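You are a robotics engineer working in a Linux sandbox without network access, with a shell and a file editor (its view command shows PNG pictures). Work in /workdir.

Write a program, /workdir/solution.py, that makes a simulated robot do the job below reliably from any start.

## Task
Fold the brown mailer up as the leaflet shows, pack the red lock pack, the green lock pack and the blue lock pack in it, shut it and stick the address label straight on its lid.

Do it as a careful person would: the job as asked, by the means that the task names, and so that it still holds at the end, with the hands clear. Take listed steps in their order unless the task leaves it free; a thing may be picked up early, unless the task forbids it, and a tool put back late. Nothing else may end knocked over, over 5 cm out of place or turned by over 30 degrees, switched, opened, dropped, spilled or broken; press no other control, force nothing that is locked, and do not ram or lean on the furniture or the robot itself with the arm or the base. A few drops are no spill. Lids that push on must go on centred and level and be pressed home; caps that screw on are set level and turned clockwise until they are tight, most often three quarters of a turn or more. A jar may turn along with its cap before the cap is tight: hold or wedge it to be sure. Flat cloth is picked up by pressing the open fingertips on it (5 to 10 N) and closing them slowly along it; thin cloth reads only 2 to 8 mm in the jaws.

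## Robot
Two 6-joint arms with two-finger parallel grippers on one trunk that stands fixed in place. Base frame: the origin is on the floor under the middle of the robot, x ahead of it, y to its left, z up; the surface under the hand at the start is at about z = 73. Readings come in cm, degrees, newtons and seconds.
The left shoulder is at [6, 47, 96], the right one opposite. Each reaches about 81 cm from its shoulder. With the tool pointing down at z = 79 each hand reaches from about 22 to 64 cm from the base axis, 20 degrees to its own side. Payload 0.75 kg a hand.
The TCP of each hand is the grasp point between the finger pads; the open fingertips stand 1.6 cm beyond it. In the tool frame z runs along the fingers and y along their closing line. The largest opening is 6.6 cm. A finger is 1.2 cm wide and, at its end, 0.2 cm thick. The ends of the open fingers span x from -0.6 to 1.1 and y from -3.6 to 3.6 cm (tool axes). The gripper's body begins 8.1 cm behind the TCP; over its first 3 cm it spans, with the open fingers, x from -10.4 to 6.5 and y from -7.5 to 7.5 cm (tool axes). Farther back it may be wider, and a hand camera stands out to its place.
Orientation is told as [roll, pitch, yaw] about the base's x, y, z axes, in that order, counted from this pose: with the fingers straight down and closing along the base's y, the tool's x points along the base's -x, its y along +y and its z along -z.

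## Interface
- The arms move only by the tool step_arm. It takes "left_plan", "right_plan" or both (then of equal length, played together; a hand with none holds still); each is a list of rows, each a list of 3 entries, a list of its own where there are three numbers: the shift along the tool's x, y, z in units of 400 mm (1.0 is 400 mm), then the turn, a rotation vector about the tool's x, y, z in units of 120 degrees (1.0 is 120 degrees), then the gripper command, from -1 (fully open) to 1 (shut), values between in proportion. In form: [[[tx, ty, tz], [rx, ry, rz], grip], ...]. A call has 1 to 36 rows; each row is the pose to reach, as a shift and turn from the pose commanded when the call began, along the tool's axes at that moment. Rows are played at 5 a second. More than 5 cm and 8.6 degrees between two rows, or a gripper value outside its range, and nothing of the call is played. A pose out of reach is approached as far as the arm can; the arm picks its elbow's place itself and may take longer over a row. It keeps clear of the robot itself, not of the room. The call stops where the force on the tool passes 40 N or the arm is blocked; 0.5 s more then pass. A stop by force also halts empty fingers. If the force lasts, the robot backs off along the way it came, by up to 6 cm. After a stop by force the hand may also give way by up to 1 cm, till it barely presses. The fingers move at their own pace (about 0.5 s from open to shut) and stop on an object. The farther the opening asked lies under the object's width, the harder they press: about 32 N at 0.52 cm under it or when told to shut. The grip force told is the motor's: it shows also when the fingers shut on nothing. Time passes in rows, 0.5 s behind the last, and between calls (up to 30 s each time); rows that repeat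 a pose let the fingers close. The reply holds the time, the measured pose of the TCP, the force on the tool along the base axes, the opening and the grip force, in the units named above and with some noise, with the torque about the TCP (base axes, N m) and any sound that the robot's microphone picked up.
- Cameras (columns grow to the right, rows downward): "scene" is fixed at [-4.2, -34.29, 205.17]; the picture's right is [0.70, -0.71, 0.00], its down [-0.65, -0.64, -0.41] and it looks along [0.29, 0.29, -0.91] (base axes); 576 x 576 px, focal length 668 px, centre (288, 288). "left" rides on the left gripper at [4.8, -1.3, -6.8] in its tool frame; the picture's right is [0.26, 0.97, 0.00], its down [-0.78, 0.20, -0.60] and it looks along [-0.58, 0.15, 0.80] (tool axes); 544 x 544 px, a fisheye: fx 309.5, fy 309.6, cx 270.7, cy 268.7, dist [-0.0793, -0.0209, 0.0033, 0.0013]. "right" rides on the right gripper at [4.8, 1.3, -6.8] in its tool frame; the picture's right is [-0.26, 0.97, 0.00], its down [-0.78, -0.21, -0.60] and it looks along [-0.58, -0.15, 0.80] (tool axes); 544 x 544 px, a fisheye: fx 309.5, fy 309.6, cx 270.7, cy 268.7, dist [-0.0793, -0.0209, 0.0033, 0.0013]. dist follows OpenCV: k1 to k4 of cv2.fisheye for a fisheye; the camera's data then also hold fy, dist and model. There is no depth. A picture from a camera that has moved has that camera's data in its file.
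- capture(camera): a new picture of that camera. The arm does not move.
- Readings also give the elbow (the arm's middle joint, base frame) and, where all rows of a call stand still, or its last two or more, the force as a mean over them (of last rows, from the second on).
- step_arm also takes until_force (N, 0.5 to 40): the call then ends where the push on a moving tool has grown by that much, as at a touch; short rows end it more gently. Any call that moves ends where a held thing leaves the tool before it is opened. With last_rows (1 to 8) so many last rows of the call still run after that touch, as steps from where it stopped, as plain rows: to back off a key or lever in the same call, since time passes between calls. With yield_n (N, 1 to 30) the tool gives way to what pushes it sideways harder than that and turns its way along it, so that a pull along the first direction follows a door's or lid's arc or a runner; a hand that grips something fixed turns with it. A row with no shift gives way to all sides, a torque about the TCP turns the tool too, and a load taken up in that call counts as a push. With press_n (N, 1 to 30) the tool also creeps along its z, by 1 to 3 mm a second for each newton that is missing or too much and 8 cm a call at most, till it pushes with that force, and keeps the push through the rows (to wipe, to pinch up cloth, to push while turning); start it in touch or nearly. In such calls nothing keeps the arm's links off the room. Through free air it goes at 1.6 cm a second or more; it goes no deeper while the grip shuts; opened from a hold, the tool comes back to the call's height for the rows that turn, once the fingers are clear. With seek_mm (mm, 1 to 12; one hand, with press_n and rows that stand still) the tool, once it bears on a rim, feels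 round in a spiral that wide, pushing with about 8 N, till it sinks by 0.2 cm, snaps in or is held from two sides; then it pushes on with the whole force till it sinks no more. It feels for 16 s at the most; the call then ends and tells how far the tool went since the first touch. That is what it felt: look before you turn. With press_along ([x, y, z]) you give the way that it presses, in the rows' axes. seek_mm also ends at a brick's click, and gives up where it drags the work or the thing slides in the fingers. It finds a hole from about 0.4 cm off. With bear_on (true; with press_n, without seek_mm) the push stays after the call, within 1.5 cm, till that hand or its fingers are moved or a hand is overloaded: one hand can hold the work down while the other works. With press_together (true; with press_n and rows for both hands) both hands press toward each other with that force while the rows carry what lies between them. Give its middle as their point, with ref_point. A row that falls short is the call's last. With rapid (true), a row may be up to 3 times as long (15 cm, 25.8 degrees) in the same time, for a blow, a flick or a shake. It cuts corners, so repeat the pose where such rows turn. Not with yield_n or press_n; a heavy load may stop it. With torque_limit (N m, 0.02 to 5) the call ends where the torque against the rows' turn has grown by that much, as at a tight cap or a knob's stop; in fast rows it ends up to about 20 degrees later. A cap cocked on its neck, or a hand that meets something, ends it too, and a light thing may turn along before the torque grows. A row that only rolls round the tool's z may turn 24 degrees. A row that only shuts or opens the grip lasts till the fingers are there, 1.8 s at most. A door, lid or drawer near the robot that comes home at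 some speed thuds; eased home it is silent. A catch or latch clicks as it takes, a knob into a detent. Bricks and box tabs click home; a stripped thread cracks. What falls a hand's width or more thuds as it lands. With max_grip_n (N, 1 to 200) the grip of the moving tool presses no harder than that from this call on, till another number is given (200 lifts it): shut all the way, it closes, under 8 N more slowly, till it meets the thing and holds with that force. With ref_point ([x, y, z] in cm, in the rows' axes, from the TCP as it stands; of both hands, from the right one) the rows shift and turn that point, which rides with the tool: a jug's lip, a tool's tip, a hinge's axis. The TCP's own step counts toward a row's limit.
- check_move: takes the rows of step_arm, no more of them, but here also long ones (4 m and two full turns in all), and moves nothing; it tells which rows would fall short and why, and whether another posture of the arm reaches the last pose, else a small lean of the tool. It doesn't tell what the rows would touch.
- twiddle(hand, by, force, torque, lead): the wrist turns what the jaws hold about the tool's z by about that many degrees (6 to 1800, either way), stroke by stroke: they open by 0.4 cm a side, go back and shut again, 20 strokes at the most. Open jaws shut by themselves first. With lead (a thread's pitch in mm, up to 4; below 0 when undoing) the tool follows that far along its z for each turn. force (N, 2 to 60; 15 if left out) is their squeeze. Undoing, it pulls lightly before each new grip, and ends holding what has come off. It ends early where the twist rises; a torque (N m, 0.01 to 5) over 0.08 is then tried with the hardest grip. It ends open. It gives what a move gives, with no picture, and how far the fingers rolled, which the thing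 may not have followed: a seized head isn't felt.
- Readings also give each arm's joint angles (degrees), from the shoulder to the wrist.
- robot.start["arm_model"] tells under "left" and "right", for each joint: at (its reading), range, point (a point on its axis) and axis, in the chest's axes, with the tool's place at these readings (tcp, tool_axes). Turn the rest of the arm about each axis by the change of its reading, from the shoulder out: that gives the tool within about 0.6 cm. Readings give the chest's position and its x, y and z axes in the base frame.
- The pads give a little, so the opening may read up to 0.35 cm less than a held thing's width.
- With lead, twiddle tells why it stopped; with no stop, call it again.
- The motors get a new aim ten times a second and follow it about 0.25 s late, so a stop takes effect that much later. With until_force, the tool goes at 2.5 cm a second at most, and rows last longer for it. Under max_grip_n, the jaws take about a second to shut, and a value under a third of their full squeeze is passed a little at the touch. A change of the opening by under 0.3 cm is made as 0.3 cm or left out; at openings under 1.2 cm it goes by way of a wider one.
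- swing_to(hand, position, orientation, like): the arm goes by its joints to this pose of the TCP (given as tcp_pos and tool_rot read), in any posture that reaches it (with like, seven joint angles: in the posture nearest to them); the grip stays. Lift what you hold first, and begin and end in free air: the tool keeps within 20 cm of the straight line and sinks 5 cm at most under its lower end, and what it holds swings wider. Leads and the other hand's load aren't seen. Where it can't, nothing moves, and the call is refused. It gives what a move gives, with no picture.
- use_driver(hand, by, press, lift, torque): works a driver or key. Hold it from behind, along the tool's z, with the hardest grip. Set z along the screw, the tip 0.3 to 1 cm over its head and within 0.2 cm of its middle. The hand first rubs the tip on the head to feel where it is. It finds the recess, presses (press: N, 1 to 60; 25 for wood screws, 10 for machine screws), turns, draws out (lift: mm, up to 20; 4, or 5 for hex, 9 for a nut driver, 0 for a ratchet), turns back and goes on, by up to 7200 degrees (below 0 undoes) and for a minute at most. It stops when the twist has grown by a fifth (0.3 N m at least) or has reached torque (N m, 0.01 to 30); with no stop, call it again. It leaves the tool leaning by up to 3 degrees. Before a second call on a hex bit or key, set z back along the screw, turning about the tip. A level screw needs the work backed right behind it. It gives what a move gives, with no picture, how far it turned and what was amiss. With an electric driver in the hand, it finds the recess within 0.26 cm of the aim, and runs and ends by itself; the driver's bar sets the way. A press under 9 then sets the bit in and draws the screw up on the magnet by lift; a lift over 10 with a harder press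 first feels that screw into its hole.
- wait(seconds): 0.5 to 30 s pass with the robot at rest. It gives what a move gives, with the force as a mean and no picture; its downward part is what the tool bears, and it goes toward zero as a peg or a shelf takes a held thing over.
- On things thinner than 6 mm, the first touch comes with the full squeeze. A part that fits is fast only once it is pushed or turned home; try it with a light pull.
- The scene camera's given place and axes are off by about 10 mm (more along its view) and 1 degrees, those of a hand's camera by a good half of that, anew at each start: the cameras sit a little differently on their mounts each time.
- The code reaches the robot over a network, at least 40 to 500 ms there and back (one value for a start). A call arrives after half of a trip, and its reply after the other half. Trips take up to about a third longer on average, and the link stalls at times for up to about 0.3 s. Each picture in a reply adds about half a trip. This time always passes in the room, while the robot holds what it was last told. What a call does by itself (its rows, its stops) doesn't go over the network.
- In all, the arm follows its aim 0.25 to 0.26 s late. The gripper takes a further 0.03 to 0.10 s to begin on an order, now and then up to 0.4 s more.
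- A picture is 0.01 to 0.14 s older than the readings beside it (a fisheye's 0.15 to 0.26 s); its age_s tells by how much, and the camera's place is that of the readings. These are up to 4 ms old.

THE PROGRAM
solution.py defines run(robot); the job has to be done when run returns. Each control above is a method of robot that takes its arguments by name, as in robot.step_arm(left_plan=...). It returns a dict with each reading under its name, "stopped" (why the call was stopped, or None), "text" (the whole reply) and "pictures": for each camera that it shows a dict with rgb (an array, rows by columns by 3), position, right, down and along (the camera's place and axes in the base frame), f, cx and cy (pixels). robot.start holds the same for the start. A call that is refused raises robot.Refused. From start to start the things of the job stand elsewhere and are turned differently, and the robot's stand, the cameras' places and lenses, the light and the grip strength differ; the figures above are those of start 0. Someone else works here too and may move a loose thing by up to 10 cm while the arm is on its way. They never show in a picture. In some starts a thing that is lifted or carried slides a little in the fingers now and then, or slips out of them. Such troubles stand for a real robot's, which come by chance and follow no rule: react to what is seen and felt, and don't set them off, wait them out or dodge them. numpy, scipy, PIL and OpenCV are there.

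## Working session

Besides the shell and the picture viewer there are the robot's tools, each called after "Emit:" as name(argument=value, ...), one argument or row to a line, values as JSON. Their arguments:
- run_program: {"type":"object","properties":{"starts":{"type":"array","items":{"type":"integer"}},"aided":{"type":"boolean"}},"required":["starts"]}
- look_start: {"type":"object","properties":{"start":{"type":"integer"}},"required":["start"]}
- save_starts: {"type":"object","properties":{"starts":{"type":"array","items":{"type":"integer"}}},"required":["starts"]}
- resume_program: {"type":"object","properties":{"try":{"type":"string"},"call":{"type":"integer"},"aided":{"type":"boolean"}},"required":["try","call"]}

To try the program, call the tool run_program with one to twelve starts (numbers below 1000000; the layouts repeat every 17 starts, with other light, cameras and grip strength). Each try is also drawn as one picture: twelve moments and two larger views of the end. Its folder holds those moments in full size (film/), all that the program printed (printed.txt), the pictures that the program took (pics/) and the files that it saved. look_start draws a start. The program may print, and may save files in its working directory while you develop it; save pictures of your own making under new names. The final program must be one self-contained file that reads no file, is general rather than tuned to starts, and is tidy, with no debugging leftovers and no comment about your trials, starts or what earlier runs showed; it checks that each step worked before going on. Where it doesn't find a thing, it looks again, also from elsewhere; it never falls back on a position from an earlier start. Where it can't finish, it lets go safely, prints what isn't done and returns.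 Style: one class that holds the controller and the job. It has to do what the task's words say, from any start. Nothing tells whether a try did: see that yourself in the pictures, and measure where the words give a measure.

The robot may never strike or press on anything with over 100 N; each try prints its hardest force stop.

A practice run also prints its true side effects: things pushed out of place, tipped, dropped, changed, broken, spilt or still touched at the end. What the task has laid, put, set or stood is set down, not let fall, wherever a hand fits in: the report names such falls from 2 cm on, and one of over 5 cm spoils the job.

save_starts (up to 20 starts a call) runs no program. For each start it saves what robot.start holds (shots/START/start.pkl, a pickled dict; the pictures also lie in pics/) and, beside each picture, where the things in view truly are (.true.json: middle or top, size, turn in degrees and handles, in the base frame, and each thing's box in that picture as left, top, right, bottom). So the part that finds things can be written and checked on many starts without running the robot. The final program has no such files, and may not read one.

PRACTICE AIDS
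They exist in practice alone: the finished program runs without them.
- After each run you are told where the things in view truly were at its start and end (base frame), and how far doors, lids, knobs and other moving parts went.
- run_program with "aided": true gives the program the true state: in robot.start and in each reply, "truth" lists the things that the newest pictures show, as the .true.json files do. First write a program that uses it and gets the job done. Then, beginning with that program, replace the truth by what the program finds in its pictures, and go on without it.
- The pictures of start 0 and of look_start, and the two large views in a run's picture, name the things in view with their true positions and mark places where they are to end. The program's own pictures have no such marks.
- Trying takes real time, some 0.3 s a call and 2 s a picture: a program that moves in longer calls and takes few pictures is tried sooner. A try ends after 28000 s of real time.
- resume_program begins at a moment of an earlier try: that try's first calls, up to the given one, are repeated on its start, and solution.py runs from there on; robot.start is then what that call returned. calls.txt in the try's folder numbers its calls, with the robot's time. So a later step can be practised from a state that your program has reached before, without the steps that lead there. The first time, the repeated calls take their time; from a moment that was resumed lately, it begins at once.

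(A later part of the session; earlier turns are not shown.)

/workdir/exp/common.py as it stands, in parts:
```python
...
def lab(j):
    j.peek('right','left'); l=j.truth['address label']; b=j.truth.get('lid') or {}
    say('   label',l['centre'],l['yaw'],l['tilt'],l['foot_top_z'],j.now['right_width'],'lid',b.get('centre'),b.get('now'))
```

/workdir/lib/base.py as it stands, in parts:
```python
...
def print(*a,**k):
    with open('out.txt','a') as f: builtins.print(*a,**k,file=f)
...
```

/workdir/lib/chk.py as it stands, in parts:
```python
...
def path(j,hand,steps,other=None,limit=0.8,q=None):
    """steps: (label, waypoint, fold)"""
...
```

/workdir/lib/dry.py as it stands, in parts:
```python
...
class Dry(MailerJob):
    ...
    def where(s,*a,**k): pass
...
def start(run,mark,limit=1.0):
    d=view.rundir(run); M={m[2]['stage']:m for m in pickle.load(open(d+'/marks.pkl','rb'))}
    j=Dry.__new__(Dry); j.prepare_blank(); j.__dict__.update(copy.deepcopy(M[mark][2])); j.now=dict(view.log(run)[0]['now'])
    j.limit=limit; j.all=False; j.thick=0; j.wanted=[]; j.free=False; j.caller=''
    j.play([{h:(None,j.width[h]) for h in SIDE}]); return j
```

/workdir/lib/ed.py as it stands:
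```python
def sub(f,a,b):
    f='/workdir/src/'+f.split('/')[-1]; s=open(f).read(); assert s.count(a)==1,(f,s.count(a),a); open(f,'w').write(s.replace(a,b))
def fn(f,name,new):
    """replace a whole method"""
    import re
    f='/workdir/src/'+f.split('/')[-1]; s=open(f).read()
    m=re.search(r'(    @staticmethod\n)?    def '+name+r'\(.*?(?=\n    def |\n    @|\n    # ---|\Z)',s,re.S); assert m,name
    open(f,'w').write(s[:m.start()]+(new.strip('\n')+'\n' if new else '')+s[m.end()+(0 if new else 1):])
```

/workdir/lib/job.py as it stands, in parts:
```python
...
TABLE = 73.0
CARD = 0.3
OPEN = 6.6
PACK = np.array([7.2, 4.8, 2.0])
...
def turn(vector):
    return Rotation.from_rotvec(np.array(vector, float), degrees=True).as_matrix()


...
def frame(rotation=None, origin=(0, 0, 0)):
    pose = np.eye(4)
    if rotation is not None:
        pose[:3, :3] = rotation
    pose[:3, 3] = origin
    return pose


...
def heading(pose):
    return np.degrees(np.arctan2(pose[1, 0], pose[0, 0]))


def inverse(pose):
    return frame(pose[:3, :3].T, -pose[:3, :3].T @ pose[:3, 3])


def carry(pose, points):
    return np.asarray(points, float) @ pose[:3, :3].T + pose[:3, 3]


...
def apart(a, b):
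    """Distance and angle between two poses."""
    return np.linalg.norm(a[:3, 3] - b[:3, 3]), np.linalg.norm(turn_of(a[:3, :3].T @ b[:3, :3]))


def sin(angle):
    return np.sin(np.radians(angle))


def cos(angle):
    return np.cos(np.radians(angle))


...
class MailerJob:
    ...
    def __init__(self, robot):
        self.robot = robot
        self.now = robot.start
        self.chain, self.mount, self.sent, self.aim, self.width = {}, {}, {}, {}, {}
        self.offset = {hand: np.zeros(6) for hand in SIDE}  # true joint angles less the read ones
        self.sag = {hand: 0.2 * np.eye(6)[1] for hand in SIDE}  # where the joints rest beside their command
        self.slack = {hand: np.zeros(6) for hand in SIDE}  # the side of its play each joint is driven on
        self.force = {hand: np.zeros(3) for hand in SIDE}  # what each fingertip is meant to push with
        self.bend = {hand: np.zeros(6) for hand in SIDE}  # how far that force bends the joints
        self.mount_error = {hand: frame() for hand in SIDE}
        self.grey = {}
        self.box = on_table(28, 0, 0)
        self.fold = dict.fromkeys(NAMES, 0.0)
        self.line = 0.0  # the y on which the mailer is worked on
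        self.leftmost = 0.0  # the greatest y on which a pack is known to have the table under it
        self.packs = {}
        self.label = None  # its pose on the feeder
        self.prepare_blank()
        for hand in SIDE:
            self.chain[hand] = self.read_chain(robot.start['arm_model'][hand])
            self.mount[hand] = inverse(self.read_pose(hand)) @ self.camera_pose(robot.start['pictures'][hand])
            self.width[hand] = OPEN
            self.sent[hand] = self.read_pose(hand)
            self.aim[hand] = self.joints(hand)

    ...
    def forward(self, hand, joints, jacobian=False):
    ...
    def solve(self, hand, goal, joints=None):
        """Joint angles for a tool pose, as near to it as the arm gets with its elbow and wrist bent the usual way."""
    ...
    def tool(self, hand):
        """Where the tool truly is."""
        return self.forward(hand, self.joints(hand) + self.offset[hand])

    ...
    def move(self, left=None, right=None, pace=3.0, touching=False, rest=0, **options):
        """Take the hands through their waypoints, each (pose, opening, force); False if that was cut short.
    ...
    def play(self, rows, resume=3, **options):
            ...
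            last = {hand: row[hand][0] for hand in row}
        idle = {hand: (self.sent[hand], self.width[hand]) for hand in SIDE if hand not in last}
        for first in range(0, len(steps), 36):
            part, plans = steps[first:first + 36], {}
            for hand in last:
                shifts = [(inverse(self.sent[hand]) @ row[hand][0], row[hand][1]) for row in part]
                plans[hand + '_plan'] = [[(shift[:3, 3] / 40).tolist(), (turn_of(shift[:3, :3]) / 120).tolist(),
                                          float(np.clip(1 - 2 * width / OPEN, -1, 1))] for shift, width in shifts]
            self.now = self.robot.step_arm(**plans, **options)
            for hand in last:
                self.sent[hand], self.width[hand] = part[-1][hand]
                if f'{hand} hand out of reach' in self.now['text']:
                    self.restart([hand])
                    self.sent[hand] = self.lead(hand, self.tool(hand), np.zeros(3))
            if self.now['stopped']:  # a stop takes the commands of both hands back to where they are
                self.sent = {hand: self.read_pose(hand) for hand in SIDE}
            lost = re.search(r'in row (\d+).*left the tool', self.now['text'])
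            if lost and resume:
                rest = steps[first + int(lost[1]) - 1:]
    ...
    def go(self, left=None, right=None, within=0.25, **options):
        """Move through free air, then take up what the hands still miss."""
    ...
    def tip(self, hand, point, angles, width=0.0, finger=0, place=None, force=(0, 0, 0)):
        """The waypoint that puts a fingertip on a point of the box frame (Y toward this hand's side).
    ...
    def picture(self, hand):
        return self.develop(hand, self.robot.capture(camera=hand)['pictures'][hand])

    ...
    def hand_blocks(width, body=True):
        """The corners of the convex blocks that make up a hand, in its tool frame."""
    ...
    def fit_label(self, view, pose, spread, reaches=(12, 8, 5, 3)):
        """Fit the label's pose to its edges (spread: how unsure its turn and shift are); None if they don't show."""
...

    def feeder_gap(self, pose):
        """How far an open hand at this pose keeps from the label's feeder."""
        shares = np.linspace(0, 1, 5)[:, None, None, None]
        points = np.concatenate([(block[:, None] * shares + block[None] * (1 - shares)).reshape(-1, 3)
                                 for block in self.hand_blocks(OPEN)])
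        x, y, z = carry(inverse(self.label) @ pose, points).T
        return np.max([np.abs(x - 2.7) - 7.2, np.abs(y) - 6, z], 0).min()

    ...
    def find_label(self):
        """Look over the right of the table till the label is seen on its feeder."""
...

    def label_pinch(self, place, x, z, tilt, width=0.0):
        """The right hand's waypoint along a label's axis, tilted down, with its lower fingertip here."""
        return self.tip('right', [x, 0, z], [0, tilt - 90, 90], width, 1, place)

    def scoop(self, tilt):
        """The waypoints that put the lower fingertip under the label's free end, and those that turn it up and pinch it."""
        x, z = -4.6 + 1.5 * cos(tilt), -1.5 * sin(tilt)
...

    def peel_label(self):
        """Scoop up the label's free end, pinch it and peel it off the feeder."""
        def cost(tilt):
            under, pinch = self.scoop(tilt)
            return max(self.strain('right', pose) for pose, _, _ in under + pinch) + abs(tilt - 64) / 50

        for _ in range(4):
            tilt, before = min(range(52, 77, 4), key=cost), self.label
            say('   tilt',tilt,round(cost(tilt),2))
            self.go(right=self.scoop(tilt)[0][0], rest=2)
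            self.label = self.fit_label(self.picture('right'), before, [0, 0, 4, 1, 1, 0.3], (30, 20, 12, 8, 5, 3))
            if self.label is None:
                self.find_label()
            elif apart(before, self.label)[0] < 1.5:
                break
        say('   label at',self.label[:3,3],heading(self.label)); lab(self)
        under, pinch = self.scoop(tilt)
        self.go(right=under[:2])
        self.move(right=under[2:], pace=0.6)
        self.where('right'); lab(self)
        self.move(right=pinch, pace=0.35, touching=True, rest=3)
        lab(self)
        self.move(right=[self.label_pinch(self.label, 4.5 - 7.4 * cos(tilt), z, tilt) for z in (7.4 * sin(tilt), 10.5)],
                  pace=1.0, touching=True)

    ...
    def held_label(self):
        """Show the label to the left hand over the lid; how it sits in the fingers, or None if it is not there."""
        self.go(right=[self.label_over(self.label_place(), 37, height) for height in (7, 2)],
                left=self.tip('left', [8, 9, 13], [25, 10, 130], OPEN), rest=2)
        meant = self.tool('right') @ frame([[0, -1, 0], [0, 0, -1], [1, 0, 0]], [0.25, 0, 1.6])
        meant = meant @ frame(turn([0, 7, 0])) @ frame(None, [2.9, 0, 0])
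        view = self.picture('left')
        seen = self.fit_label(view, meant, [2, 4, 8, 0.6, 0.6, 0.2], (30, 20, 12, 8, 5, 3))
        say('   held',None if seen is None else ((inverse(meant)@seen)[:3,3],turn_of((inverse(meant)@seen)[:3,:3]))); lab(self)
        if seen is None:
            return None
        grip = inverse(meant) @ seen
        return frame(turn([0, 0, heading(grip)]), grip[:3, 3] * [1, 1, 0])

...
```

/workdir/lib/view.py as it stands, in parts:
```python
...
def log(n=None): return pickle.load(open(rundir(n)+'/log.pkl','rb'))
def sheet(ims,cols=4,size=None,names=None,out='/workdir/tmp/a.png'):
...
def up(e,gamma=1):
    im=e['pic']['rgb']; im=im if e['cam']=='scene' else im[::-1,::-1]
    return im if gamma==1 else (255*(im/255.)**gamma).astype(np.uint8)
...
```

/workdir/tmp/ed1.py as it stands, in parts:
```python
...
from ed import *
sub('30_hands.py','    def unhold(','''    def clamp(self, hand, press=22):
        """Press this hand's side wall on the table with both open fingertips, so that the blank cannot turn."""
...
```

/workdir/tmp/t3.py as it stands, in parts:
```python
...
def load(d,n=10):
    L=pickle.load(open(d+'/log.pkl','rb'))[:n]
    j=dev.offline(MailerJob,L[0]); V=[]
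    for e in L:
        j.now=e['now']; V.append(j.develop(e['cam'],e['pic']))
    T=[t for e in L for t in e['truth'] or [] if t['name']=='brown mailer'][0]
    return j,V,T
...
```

```bash
cd /workdir && cat > tmp/e10.py <<'E'
import sys,json,glob,pickle; sys.path.insert(0,'/workdir/lib')
import dry
from job import *
np.set_printoptions(precision=1,suppress=True,linewidth=200)
j=dry.start('95_22','shut'); print(j.chain['right']['limits'].tolist(), j.chain['right']['points'].round(1).tolist())
def parts(pose):
    q=j.solve('right',pose); d,a=apart(j.forward('right',q),pose); x,_,z=carry(pose,np.concatenate(j.hand_blocks(OPEN))).T
    return q,d+a/5,np.minimum(20.3-x,86-z).max()
for s,c,yaw in ((1,[26.6,-35.8,80.5],-3),(3,[27.4,-43.7,80.5],16),(14,[30.1,-41.3,80.5],4),(8,[43.5,-35.4,80.5],22)):
    L=frame(turn([0,0,yaw]),c); print('layout',s)
    for spin,fin in ((90,1),(-90,-1)):
      for swing in (-45,-25,0,25,45):
        row=[]
        for tilt in (52,64,76):
            w=min(OPEN,(1.5*sin(tilt)+0.6)/cos(tilt))
            p,w,f=j.tip('right',[-4.6+1.5*cos(tilt),0,-1.5*sin(tilt)],[0,tilt-90,spin],w,fin,L); e=np.array([0.25,fin*(w/2+0.1),1.6]); R=turn([0,swing,0]); p=p@frame(R,e-R@e)
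            q,m,pl=parts(p); row.append(f"{tilt}: {q.round().astype(int).tolist()} m{m:.1f} p{pl:.1f}")
        if s!=8 or swing==0: print(' ',spin,swing,*row,sep=' | ')
E
python3 tmp/e10.py
```

```text
[[-175.0, 175.0], [-104.0, 70.0], [2.0, 178.0], [-175.0, 175.0], [-105.0, 126.0], [-175.0, 175.0]] [[6.0, -47.0, 91.2], [6.0, -47.0, 96.0], [14.7, -30.7, 120.4], [23.9, -13.4, 116.0], [28.5, -4.8, 113.9], [28.4, -5.0, 103.4]]
layout 1
  | 90 | -45 | 52: [0, -15, 169, 82, 32, -174] m6.3 p5.9 | 64: [-7, -3, 164, 79, 39, -174] m3.9 p4.3 | 76: [-11, 6, 159, 77, 45, -174] m1.4 p2.9
  | 90 | -25 | 52: [48, -3, 176, -158, 40, 111] m3.2 p4.4 | 64: [17, -13, 168, 101, 15, -174] m1.6 p3.6 | 76: [10, -6, 163, 80, 21, -155] m0.0 p2.1
  | 90 | 0 | 52: [68, -2, 166, -88, 36, 64] m0.0 p4.0 | 64: [52, -7, 161, -65, 23, 25] m0.0 p2.3 | 76: [39, -5, 154, -25, 23, -26] m0.0 p0.9
  | 90 | 25 | 52: [73, 13, 148, -53, 54, 40] m0.0 p4.6 | 64: [63, 9, 145, -44, 50, 18] m0.0 p2.9 | 76: [53, 9, 140, -33, 50, -5] m0.0 p1.5
  | 90 | 45 | 52: [70, 26, 134, -41, 71, 32] m0.0 p5.1 | 64: [64, 24, 132, -37, 69, 16] m0.0 p4.0 | 76: [58, 24, 128, -32, 69, 0] m0.0 p2.7
  | -90 | -45 | 52: [71, 25, 135, -41, 71, -148] m0.0 p5.0 | 64: [64, 23, 133, -37, 69, -164] m0.0 p4.3 | 76: [60, 23, 130, -34, 69, -174] m1.2 p2.7
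  | -90 | -25 | 52: [73, 12, 149, -53, 54, -140] m0.0 p4.3 | 64: [63, 8, 146, -44, 50, -162] m0.0 p3.0 | 76: [52, 8, 141, -32, 50, 173] m0.3 p1.5
  | -90 | 0 | 52: [67, -2, 167, -89, 35, -115] m0.0 p4.0 | 64: [51, -8, 162, -66, 23, -155] m0.0 p2.3 | 76: [38, -6, 155, -25, 22, 153] m0.0 p0.9
  | -90 | 25 | 52: [35, -5, 176, -158, 32, -67] m6.2 p4.6 | 64: [14, -8, 172, 132, 23, -29] m0.0 p3.5 | 76: [8, -5, 163, 81, 22, 22] m0.0 p2.0
  | -90 | 45 | 52: [-24, 25, 173, 111, 61, -68] m0.0 p5.5 | 64: [-18, 14, 168, 100, 51, -37] m0.0 p4.9 | 76: [-15, 11, 161, 85, 47, -9] m0.0 p3.4
layout 3
  | 90 | -45 | 52: [-29, 5, 149, 42, 55, -174] m6.8 p3.6 | 64: [-29, 11, 146, 42, 58, -174] m3.9 p2.1 | 76: [-29, 16, 142, 43, 59, -174] m1.0 p0.3
  | 90 | -25 | 52: [-21, -13, 162, 51, 35, -174] m5.2 p4.1 | 64: [-22, -5, 158, 49, 39, -174] m2.3 p2.2 | 76: [-20, 1, 153, 46, 41, -169] m0.0 p0.4
  | 90 | 0 | 52: [15, -17, 176, -158, 14, 68] m2.1 p4.0 | 64: [-5, -17, 169, 65, 14, -174] m1.2 p2.3 | 76: [7, -11, 160, 7, 17, -106] m0.0 p0.9
  | 90 | 25 | 52: [59, 4, 173, -96, 44, 57] m0.0 p4.6 | 64: [47, -3, 166, -78, 35, 19] m0.0 p3.6 | 76: [39, -2, 158, -56, 35, -14] m0.0 p2.2
  | 90 | 45 | 52: [68, 20, 160, -69, 56, 48] m0.0 p6.2 | 64: [60, 15, 156, -63, 54, 25] m0.0 p4.9 | 76: [53, 15, 150, -56, 54, 2] m0.0 p3.4
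  | -90 | -45 | 52: [68, 19, 161, -69, 56, -132] m0.0 p6.1 | 64: [60, 14, 157, -63, 54, -156] m0.0 p4.4 | 76: [53, 14, 152, -58, 54, -174] m0.6 p3.0
  | -90 | -25 | 52: [58, 3, 174, -98, 44, -123] m0.0 p4.4 | 64: [45, -5, 167, -79, 35, -162] m0.0 p3.6 | 76: [37, -3, 158, -56, 35, 164] m0.0 p2.1
  | -90 | 0 | 52: [14, -17, 176, -158, 14, -113] m2.3 p4.0 | 64: [-8, -15, 170, 82, 14, -13] m0.9 p2.3 | 76: [5, -11, 160, 9, 17, 70] m0.0 p0.9
  | -90 | 25 | 52: [-44, 6, 165, 74, 46, -49] m0.0 p3.7 | 64: [-31, 1, 160, 62, 41, -19] m0.0 p2.5 | 76: [-21, 2, 152, 46, 41, 10] m0.0 p0.8
  | -90 | 45 | 52: [-46, 21, 151, 56, 61, -40] m0.0 p4.2 | 64: [-38, 18, 148, 51, 59, -20] m0.0 p2.1 | 76: [-31, 18, 143, 45, 59, -1] m0.0 p0.3
layout 14
  | 90 | -45 | 52: [-22, 2, 154, 58, 47, -174] m6.2 p3.6 | 64: [-23, 8, 150, 58, 51, -174] m3.4 p1.4 | 76: [-24, 14, 146, 58, 53, -174] m0.6 p-0.4
  | 90 | -25 | 52: [-8, -12, 164, 72, 25, -174] m4.3 p3.0 | 64: [-11, -5, 160, 70, 29, -174] m1.5 p1.9 | 76: [-11, 1, 153, 58, 33, -159] m0.0 p-0.0
  | 90 | 0 | 52: [30, -6, 173, -143, 27, 77] m0.0 p3.0 | 64: [28, -9, 164, -84, 14, 15] m0.9 p0.7 | 76: [17, -5, 154, -10, 18, -67] m0.0 p-1.1
  | 90 | 25 | 52: [57, 8, 159, -77, 46, 44] m0.0 p3.6 | 64: [47, 4, 154, -62, 41, 14] m0.0 p2.5 | 76: [39, 6, 146, -45, 42, -14] m0.0 p0.7
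  | 90 | 45 | 52: [61, 22, 146, -58, 62, 35] m0.0 p3.8 | 64: [55, 20, 142, -52, 60, 16] m0.0 p2.5 | 76: [48, 20, 137, -46, 61, -3] m0.0 p0.8
  | -90 | -45 | 52: [61, 21, 146, -58, 62, -145] m0.0 p3.9 | 64: [54, 19, 143, -53, 60, -164] m0.0 p2.5 | 76: [47, 19, 137, -44, 61, 173] m0.6 p0.8
  | -90 | -25 | 52: [56, 7, 160, -78, 46, -136] m0.0 p3.8 | 64: [47, 3, 155, -63, 41, -166] m0.0 p2.2 | 76: [38, 5, 147, -45, 42, 166] m0.0 p0.4
  | -90 | 0 | 52: [27, -6, 173, -147, 26, -102] m0.0 p3.0 | 64: [26, -9, 164, -87, 14, -163] m1.0 p0.7 | 76: [16, -5, 154, -9, 18, 110] m0.0 p-1.1
  | -90 | 25 | 52: [-24, 5, 170, 109, 42, -54] m0.0 p3.1 | 64: [-17, -1, 162, 85, 33, -16] m0.0 p1.6 | 76: [-12, 1, 153, 58, 33, 19] m0.0 p-0.2
  | -90 | 45 | 52: [-38, 20, 158, 78, 57, -45] m0.0 p3.1 | 64: [-32, 16, 153, 70, 54, -21] m0.0 p1.9 | 76: [-26, 16, 147, 60, 54, 1] m0.0 p0.0
layout 8
  | 90 | 0 | 52: [9, 9, 139, 74, 14, -174] m2.8 p-5.6 | 64: [15, 11, 133, 15, 14, -111] m0.8 p-8.5 | 76: [17, 15, 124, 3, 27, -98] m0.0 p-11.7
  | -90 | 0 | 52: [13, 10, 145, 157, 14, -75] m0.0 p-7.7 | 64: [14, 11, 133, 18, 14, 65] m0.8 p-9.5 | 76: [16, 15, 124, 3, 27, 81] m0.0 p-12.1
```

```bash
cd /workdir && grep -n "pic12[0-9]\|pic13[0-9]" runs/095_start22/out.txt | cut -c1-20 | tr '\n' ' '; python3 - <<'E'
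import sys; sys.path.insert(0,'lib')
import view,cv2
L=view.log('95_22'); print([(i,e['cam']) for i,e in enumerate(L) if i>120])
idx=[121,124,126,132,135,137]
view.sheet([view.up(L[i],.8)[130:480,100:450] for i in idx],3,480,names=idx)
E
```

```text
186:  pic123 : Ltop  189:  pic125 : Ltop  191:  pic127 : Ltop  194:  pic130 : lid 9 198:  pic134 : Ltop  201:  pic136 : Ltop  203:  pic138 : Ltop  [(121, 'right'), (122, 'right'), (123, 'left'), (124, 'right'), (125, 'left'), (126, 'right'), (127, 'left'), (128, 'left'), (129, 'right'), (130, 'left'), (131, 'right'), (132, 'right'), (133, 'right'), (134, 'left'), (135, 'right'), (136, 'left'), (137, 'right'), (138, 'left'), (139, 'left'), (140, 'right'), (141, 'left'), (142, 'right'), (143, 'left'), (144, 'right'), (145, 'left'), (146, 'left'), (147, 'left'), (148, 'right'), (149, 'left'), (150, 'scene'), (151, 'left'), (152, 'right')]
```

View /workdir/tmp/a.png

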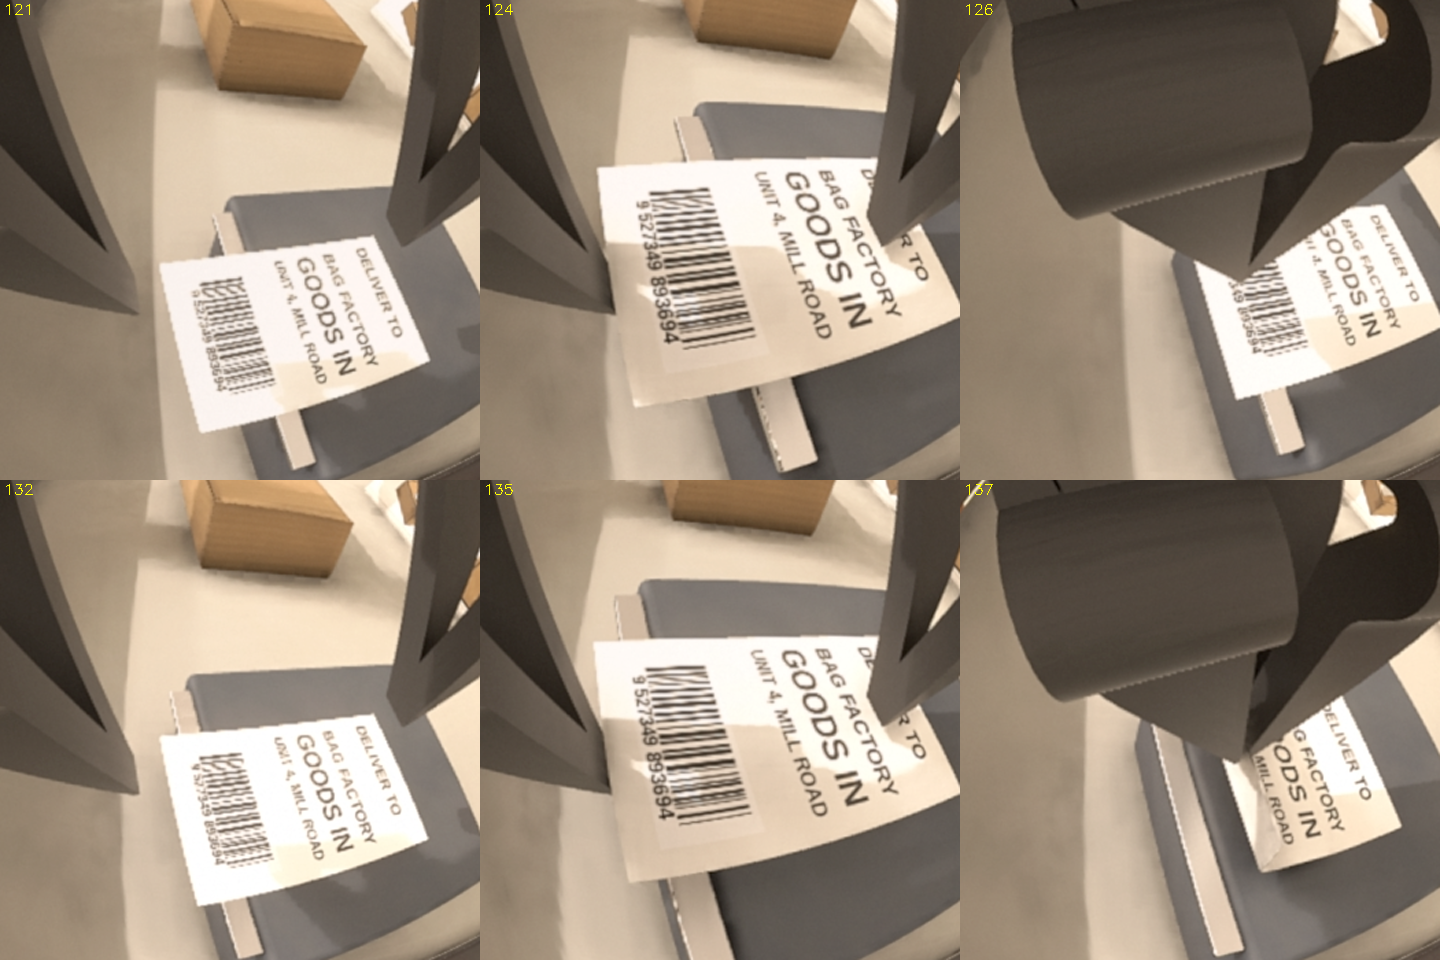

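```bash
cd /workdir && for d in runs/0[89]*; do grep -qE "^   (tilt|held|label )" $d/out.txt 2>/dev/null && { echo -n "${d:5} "; grep -E "^   (tilt|held|stuck)" $d/out.txt | sed 's/array//g' | cut -c1-70 | tr -s ' ' | tr '\n' ';'; grep -E "^   label \[" $d/out.txt | awk '{print $2,$3,$4}' | head -3 | tr '\n' ' '; echo; }; done; ls exp | tr '\n' ' '
```

```text
088_start4 [49.5, -35.0, 80.5] [49.6, -35.0, 81.0] [48.5, -34.7, 83.2] 
090_start4 [49.5, -35.0, 80.5] [49.8, -35.0, 82.0] [51.8, -36.0, 87.7] 
094_start30  tilt 64 0.0; held (([ 0.77, 0.31, -0.01]), ([-1.44, 0.45, -0.15])); stuck [ 0.01 -3.57 7.03] 3.2752262602252284;[49.8, -33.9, 80.5] [49.8, -33.9, 80.5] [50.5, -34.3, 82.1] 
095_start22  tilt 76 0.24; held None; tilt 76 0.24; held (([0.73, 0.06, 0.03]), ([-2.17, 0.87, 0.16])); stuck [ 0.02 -2.39 6.82] -1.174323819214847;[33.9, -33.8, 80.5] [33.9, -33.8, 80.5] [35.5, -33.5, 80.5] 
all.py common.py e1.py e10.py e11.py e12.py e13.py e14.py e15.py e16.py e17.py e18.py e19.py e2.py e20.py e21.py e22.py e23.py e24.py e25.py e26.py e27.py e28.py e29.py e3.py e30.py e31.py e32.py e33.py e34.py e35.py e36.py e37.py e38.py e39.py e4.py e40.py e41.py e42.py e43.py e44.py e45.py e46.py e47.py e5.py e6.py e7.py e8.py e9.py side.py 
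```

```bash
cd /workdir && python3 - <<'E'
import sys; sys.path.insert(0,'lib')
from ed import *
sub('00_head.py',"        self.label = None  # its pose on the feeder\n","        self.label = None  # its pose on the feeder\n        self.swing = frame()  # how the right hand is swung aside from the label's axis\n        self.clicks = 0\n")
sub('10_motion.py',"            self.now = self.robot.step_arm(**plans, **options)\n","            self.now = self.robot.step_arm(**plans, **options)\n            self.clicks += self.now['text'].count('click')\n")
fn('30_hands.py','strain','''
    def hand_points(self, pose, width=OPEN):
        """Points all over a hand at this pose."""
        shares = np.linspace(0, 1, 5)[:, None, None, None]
        return carry(pose, np.concatenate([(block[:, None] * shares + block[None] * (1 - shares)).reshape(-1, 3)
                                           for block in self.hand_blocks(width)]))

    def strain(self, hand, pose, width=OPEN, margin=2.6):
        """How far a pose lies out of the arm's easy reach or within a margin of the platform, in cm."""
        joints = self.solve(hand, pose)
        distance, angle = apart(self.forward(hand, joints), pose)
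        gaps = self.hand_points(pose, width)[:, ::2] - PLATFORM
        gap = (np.linalg.norm(np.maximum(gaps, 0), axis=1) + np.minimum(gaps.max(1), 0)).min()
        cramped = np.maximum([22 - joints[2], 22 - joints[4], abs(joints[5]) - 160], 0).sum() / 10
        return distance + angle / 5 + cramped + max(0, margin - gap)
''')
fn('30_hands.py','feeder_gap','''
    def feeder_gap(self, pose):
        """How far an open hand at this pose keeps from the label's feeder."""
        x, y, z = self.hand_points(inverse(self.label) @ pose).T
        return np.max([np.abs(x - 2.7) - 7.2, np.abs(y) - 6, z], 0).min()
''')
sub('00_head.py',"CARD = 0.3\n","PLATFORM = np.array([18.0, 83.7])  # x and z of the front top edge of the robot's own platform\nCARD = 0.3\n")
fn('70_label.py','label_pinch','''
    def label_pinch(self, place, x, z, tilt, width=0.0):
        """The right hand's waypoint along a label's axis, tilted down, with its lower fingertip here."""
        pose, width, force = self.tip('right', [x, 0, z], [0, tilt - 90, 90], width, 1, place)
        return pose @ self.swing, width, force
''')
fn('70_label.py','scoop','''
    def scoop(self, tilt, swing):
        """The waypoints that put the lower fingertip under the label's free end, and those that turn it up and pinch it."""
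        end = np.array([0.25, 0, 1.6])
        self.swing = frame(turn([0, swing, 0]), end - turn([0, swing, 0]) @ end)
        x, z = -4.5 + 1.5 * cos(tilt), -1.5 * sin(tilt)
        wide = min(OPEN, (1.5 * sin(tilt) + 0.8) / cos(tilt))
        under = [(x - 4.5 * cos(tilt) - 0.5, z + 4.5 * sin(tilt), wide), (x - 1.2 * cos(tilt) - 0.6, -0.2, wide),
                 (x - 0.6, z, wide), (x, z, wide)]
        pinch = [(x + 0.25, -0.3, 0.75 * wide), (x + 0.6, 0.9, 1.5), (x + 1.2, 2.1, 0.0)]
        return [[self.label_pinch(self.label, x, z, tilt, width) for x, z, width in way] for way in (under, pinch)]

    def choose_scoop(self):
        """The flattest tilt that the arm reaches, and the swing for it; a steep finger only pushes the label along."""
        def cost(tilt, swing):
            under, pinch = self.scoop(tilt, swing)
            strain = max(self.strain('right', pose, width, 1.0) for pose, width, _ in (under[0], under[2], pinch[-1]))
            return strain + (tilt - 56) / 25 + abs(swing) / 150

        return min(((tilt, swing) for tilt in range(56, 77, 4) for swing in (0, 12, 24)), key=lambda pair: cost(*pair))
''')
fn('70_label.py','peel_label','''
    def peel_label(self):
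        """Scoop up the label's free end, pinch it and peel it off the feeder."""
        for _ in range(4):
            (tilt, swing), before = self.choose_scoop(), self.label
            say('   tilt',tilt,swing)
            self.go(right=self.scoop(tilt, swing)[0][0], rest=2)
            self.label = self.fit_label(self.picture('right'), before, [0, 0, 4, 1, 1, 0.3], (30, 20, 12, 8, 5, 3))
            if self.label is None:
                self.find_label()
            elif apart(before, self.label)[0] < 1.5:
                break
        say('   label at',self.label[:3,3],heading(self.label)); lab(self)
        under, pinch = self.scoop(tilt, swing)
        self.go(right=under[:2])
        self.move(right=under[2:], pace=0.6)
        self.where('right'); lab(self)
        self.move(right=pinch, pace=0.35, touching=True, rest=3)
        lab(self)
        self.move(right=[self.label_pinch(self.label, 4.5 - 7.4 * cos(tilt), z, tilt) for z in (7.4 * sin(tilt), 10.5)],
                  pace=1.0, touching=True)
''')
sub('70_label.py',"meant = self.tool('right') @ frame([[0, -1, 0]","meant = self.tool('right') @ inverse(self.swing) @ frame([[0, -1, 0]")
E
./mk.sh; cat > tmp/e9.py <<'E'
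import sys,json,glob,pickle,time; sys.path.insert(0,'/workdir/lib')
import dry
from job import *
j=dry.start('95_22','shut')
for s in range(17):
    t=[t for f in glob.glob(f'/workdir/shots/{s}/pics/*.true.json') for t in (lambda d:d if isinstance(d,list) else d.get('things',d))(json.load(open(f))) if t['name']=='address label'][0]
    j.label=frame(turn([0,0,t['yaw']+90]),t['centre']); t0=time.time(); c=j.choose_scoop(); W=sum(j.scoop(*c),[]); Q=np.array([j.solve('right',p) for p,_,_ in W])
    print(s,t['centre'][:2],t['yaw']+90,c,round(max(j.strain('right',p,w,1.0) for p,w,_ in W),2),Q.min(0).round().astype(int),Q.max(0).round().astype(int),round(time.time()-t0,1))
E
python3 tmp/e9.py
```

```text
Traceback (most recent call last):
  File "<stdin>", line 3, in <module>
  File "/workdir/lib/ed.py", line 2, in sub
    f='/workdir/src/'+f.split('/')[-1]; s=open(f).read(); assert s.count(a)==1,(f,s.count(a),a); open(f,'w').write(s.replace(a,b))
                                                                 ^^^^^^^^^^^^^
AssertionError: ('/workdir/src/00_head.py', 0, '        self.label = None  # its pose on the feeder\n')
Traceback (most recent call last):
  File "/workdir/tmp/e9.py", line 7, in <module>
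    j.label=frame(turn([0,0,t['yaw']+90]),t['centre']); t0=time.time(); c=j.choose_scoop(); W=sum(j.scoop(*c),[]); Q=np.array([j.solve('right',p) for p,_,_ in W])
                                                                          ^^^^^^^^^^^^^^
AttributeError: 'Dry' object has no attribute 'choose_scoop'. Did you mean: 'choose_grasp'?
```

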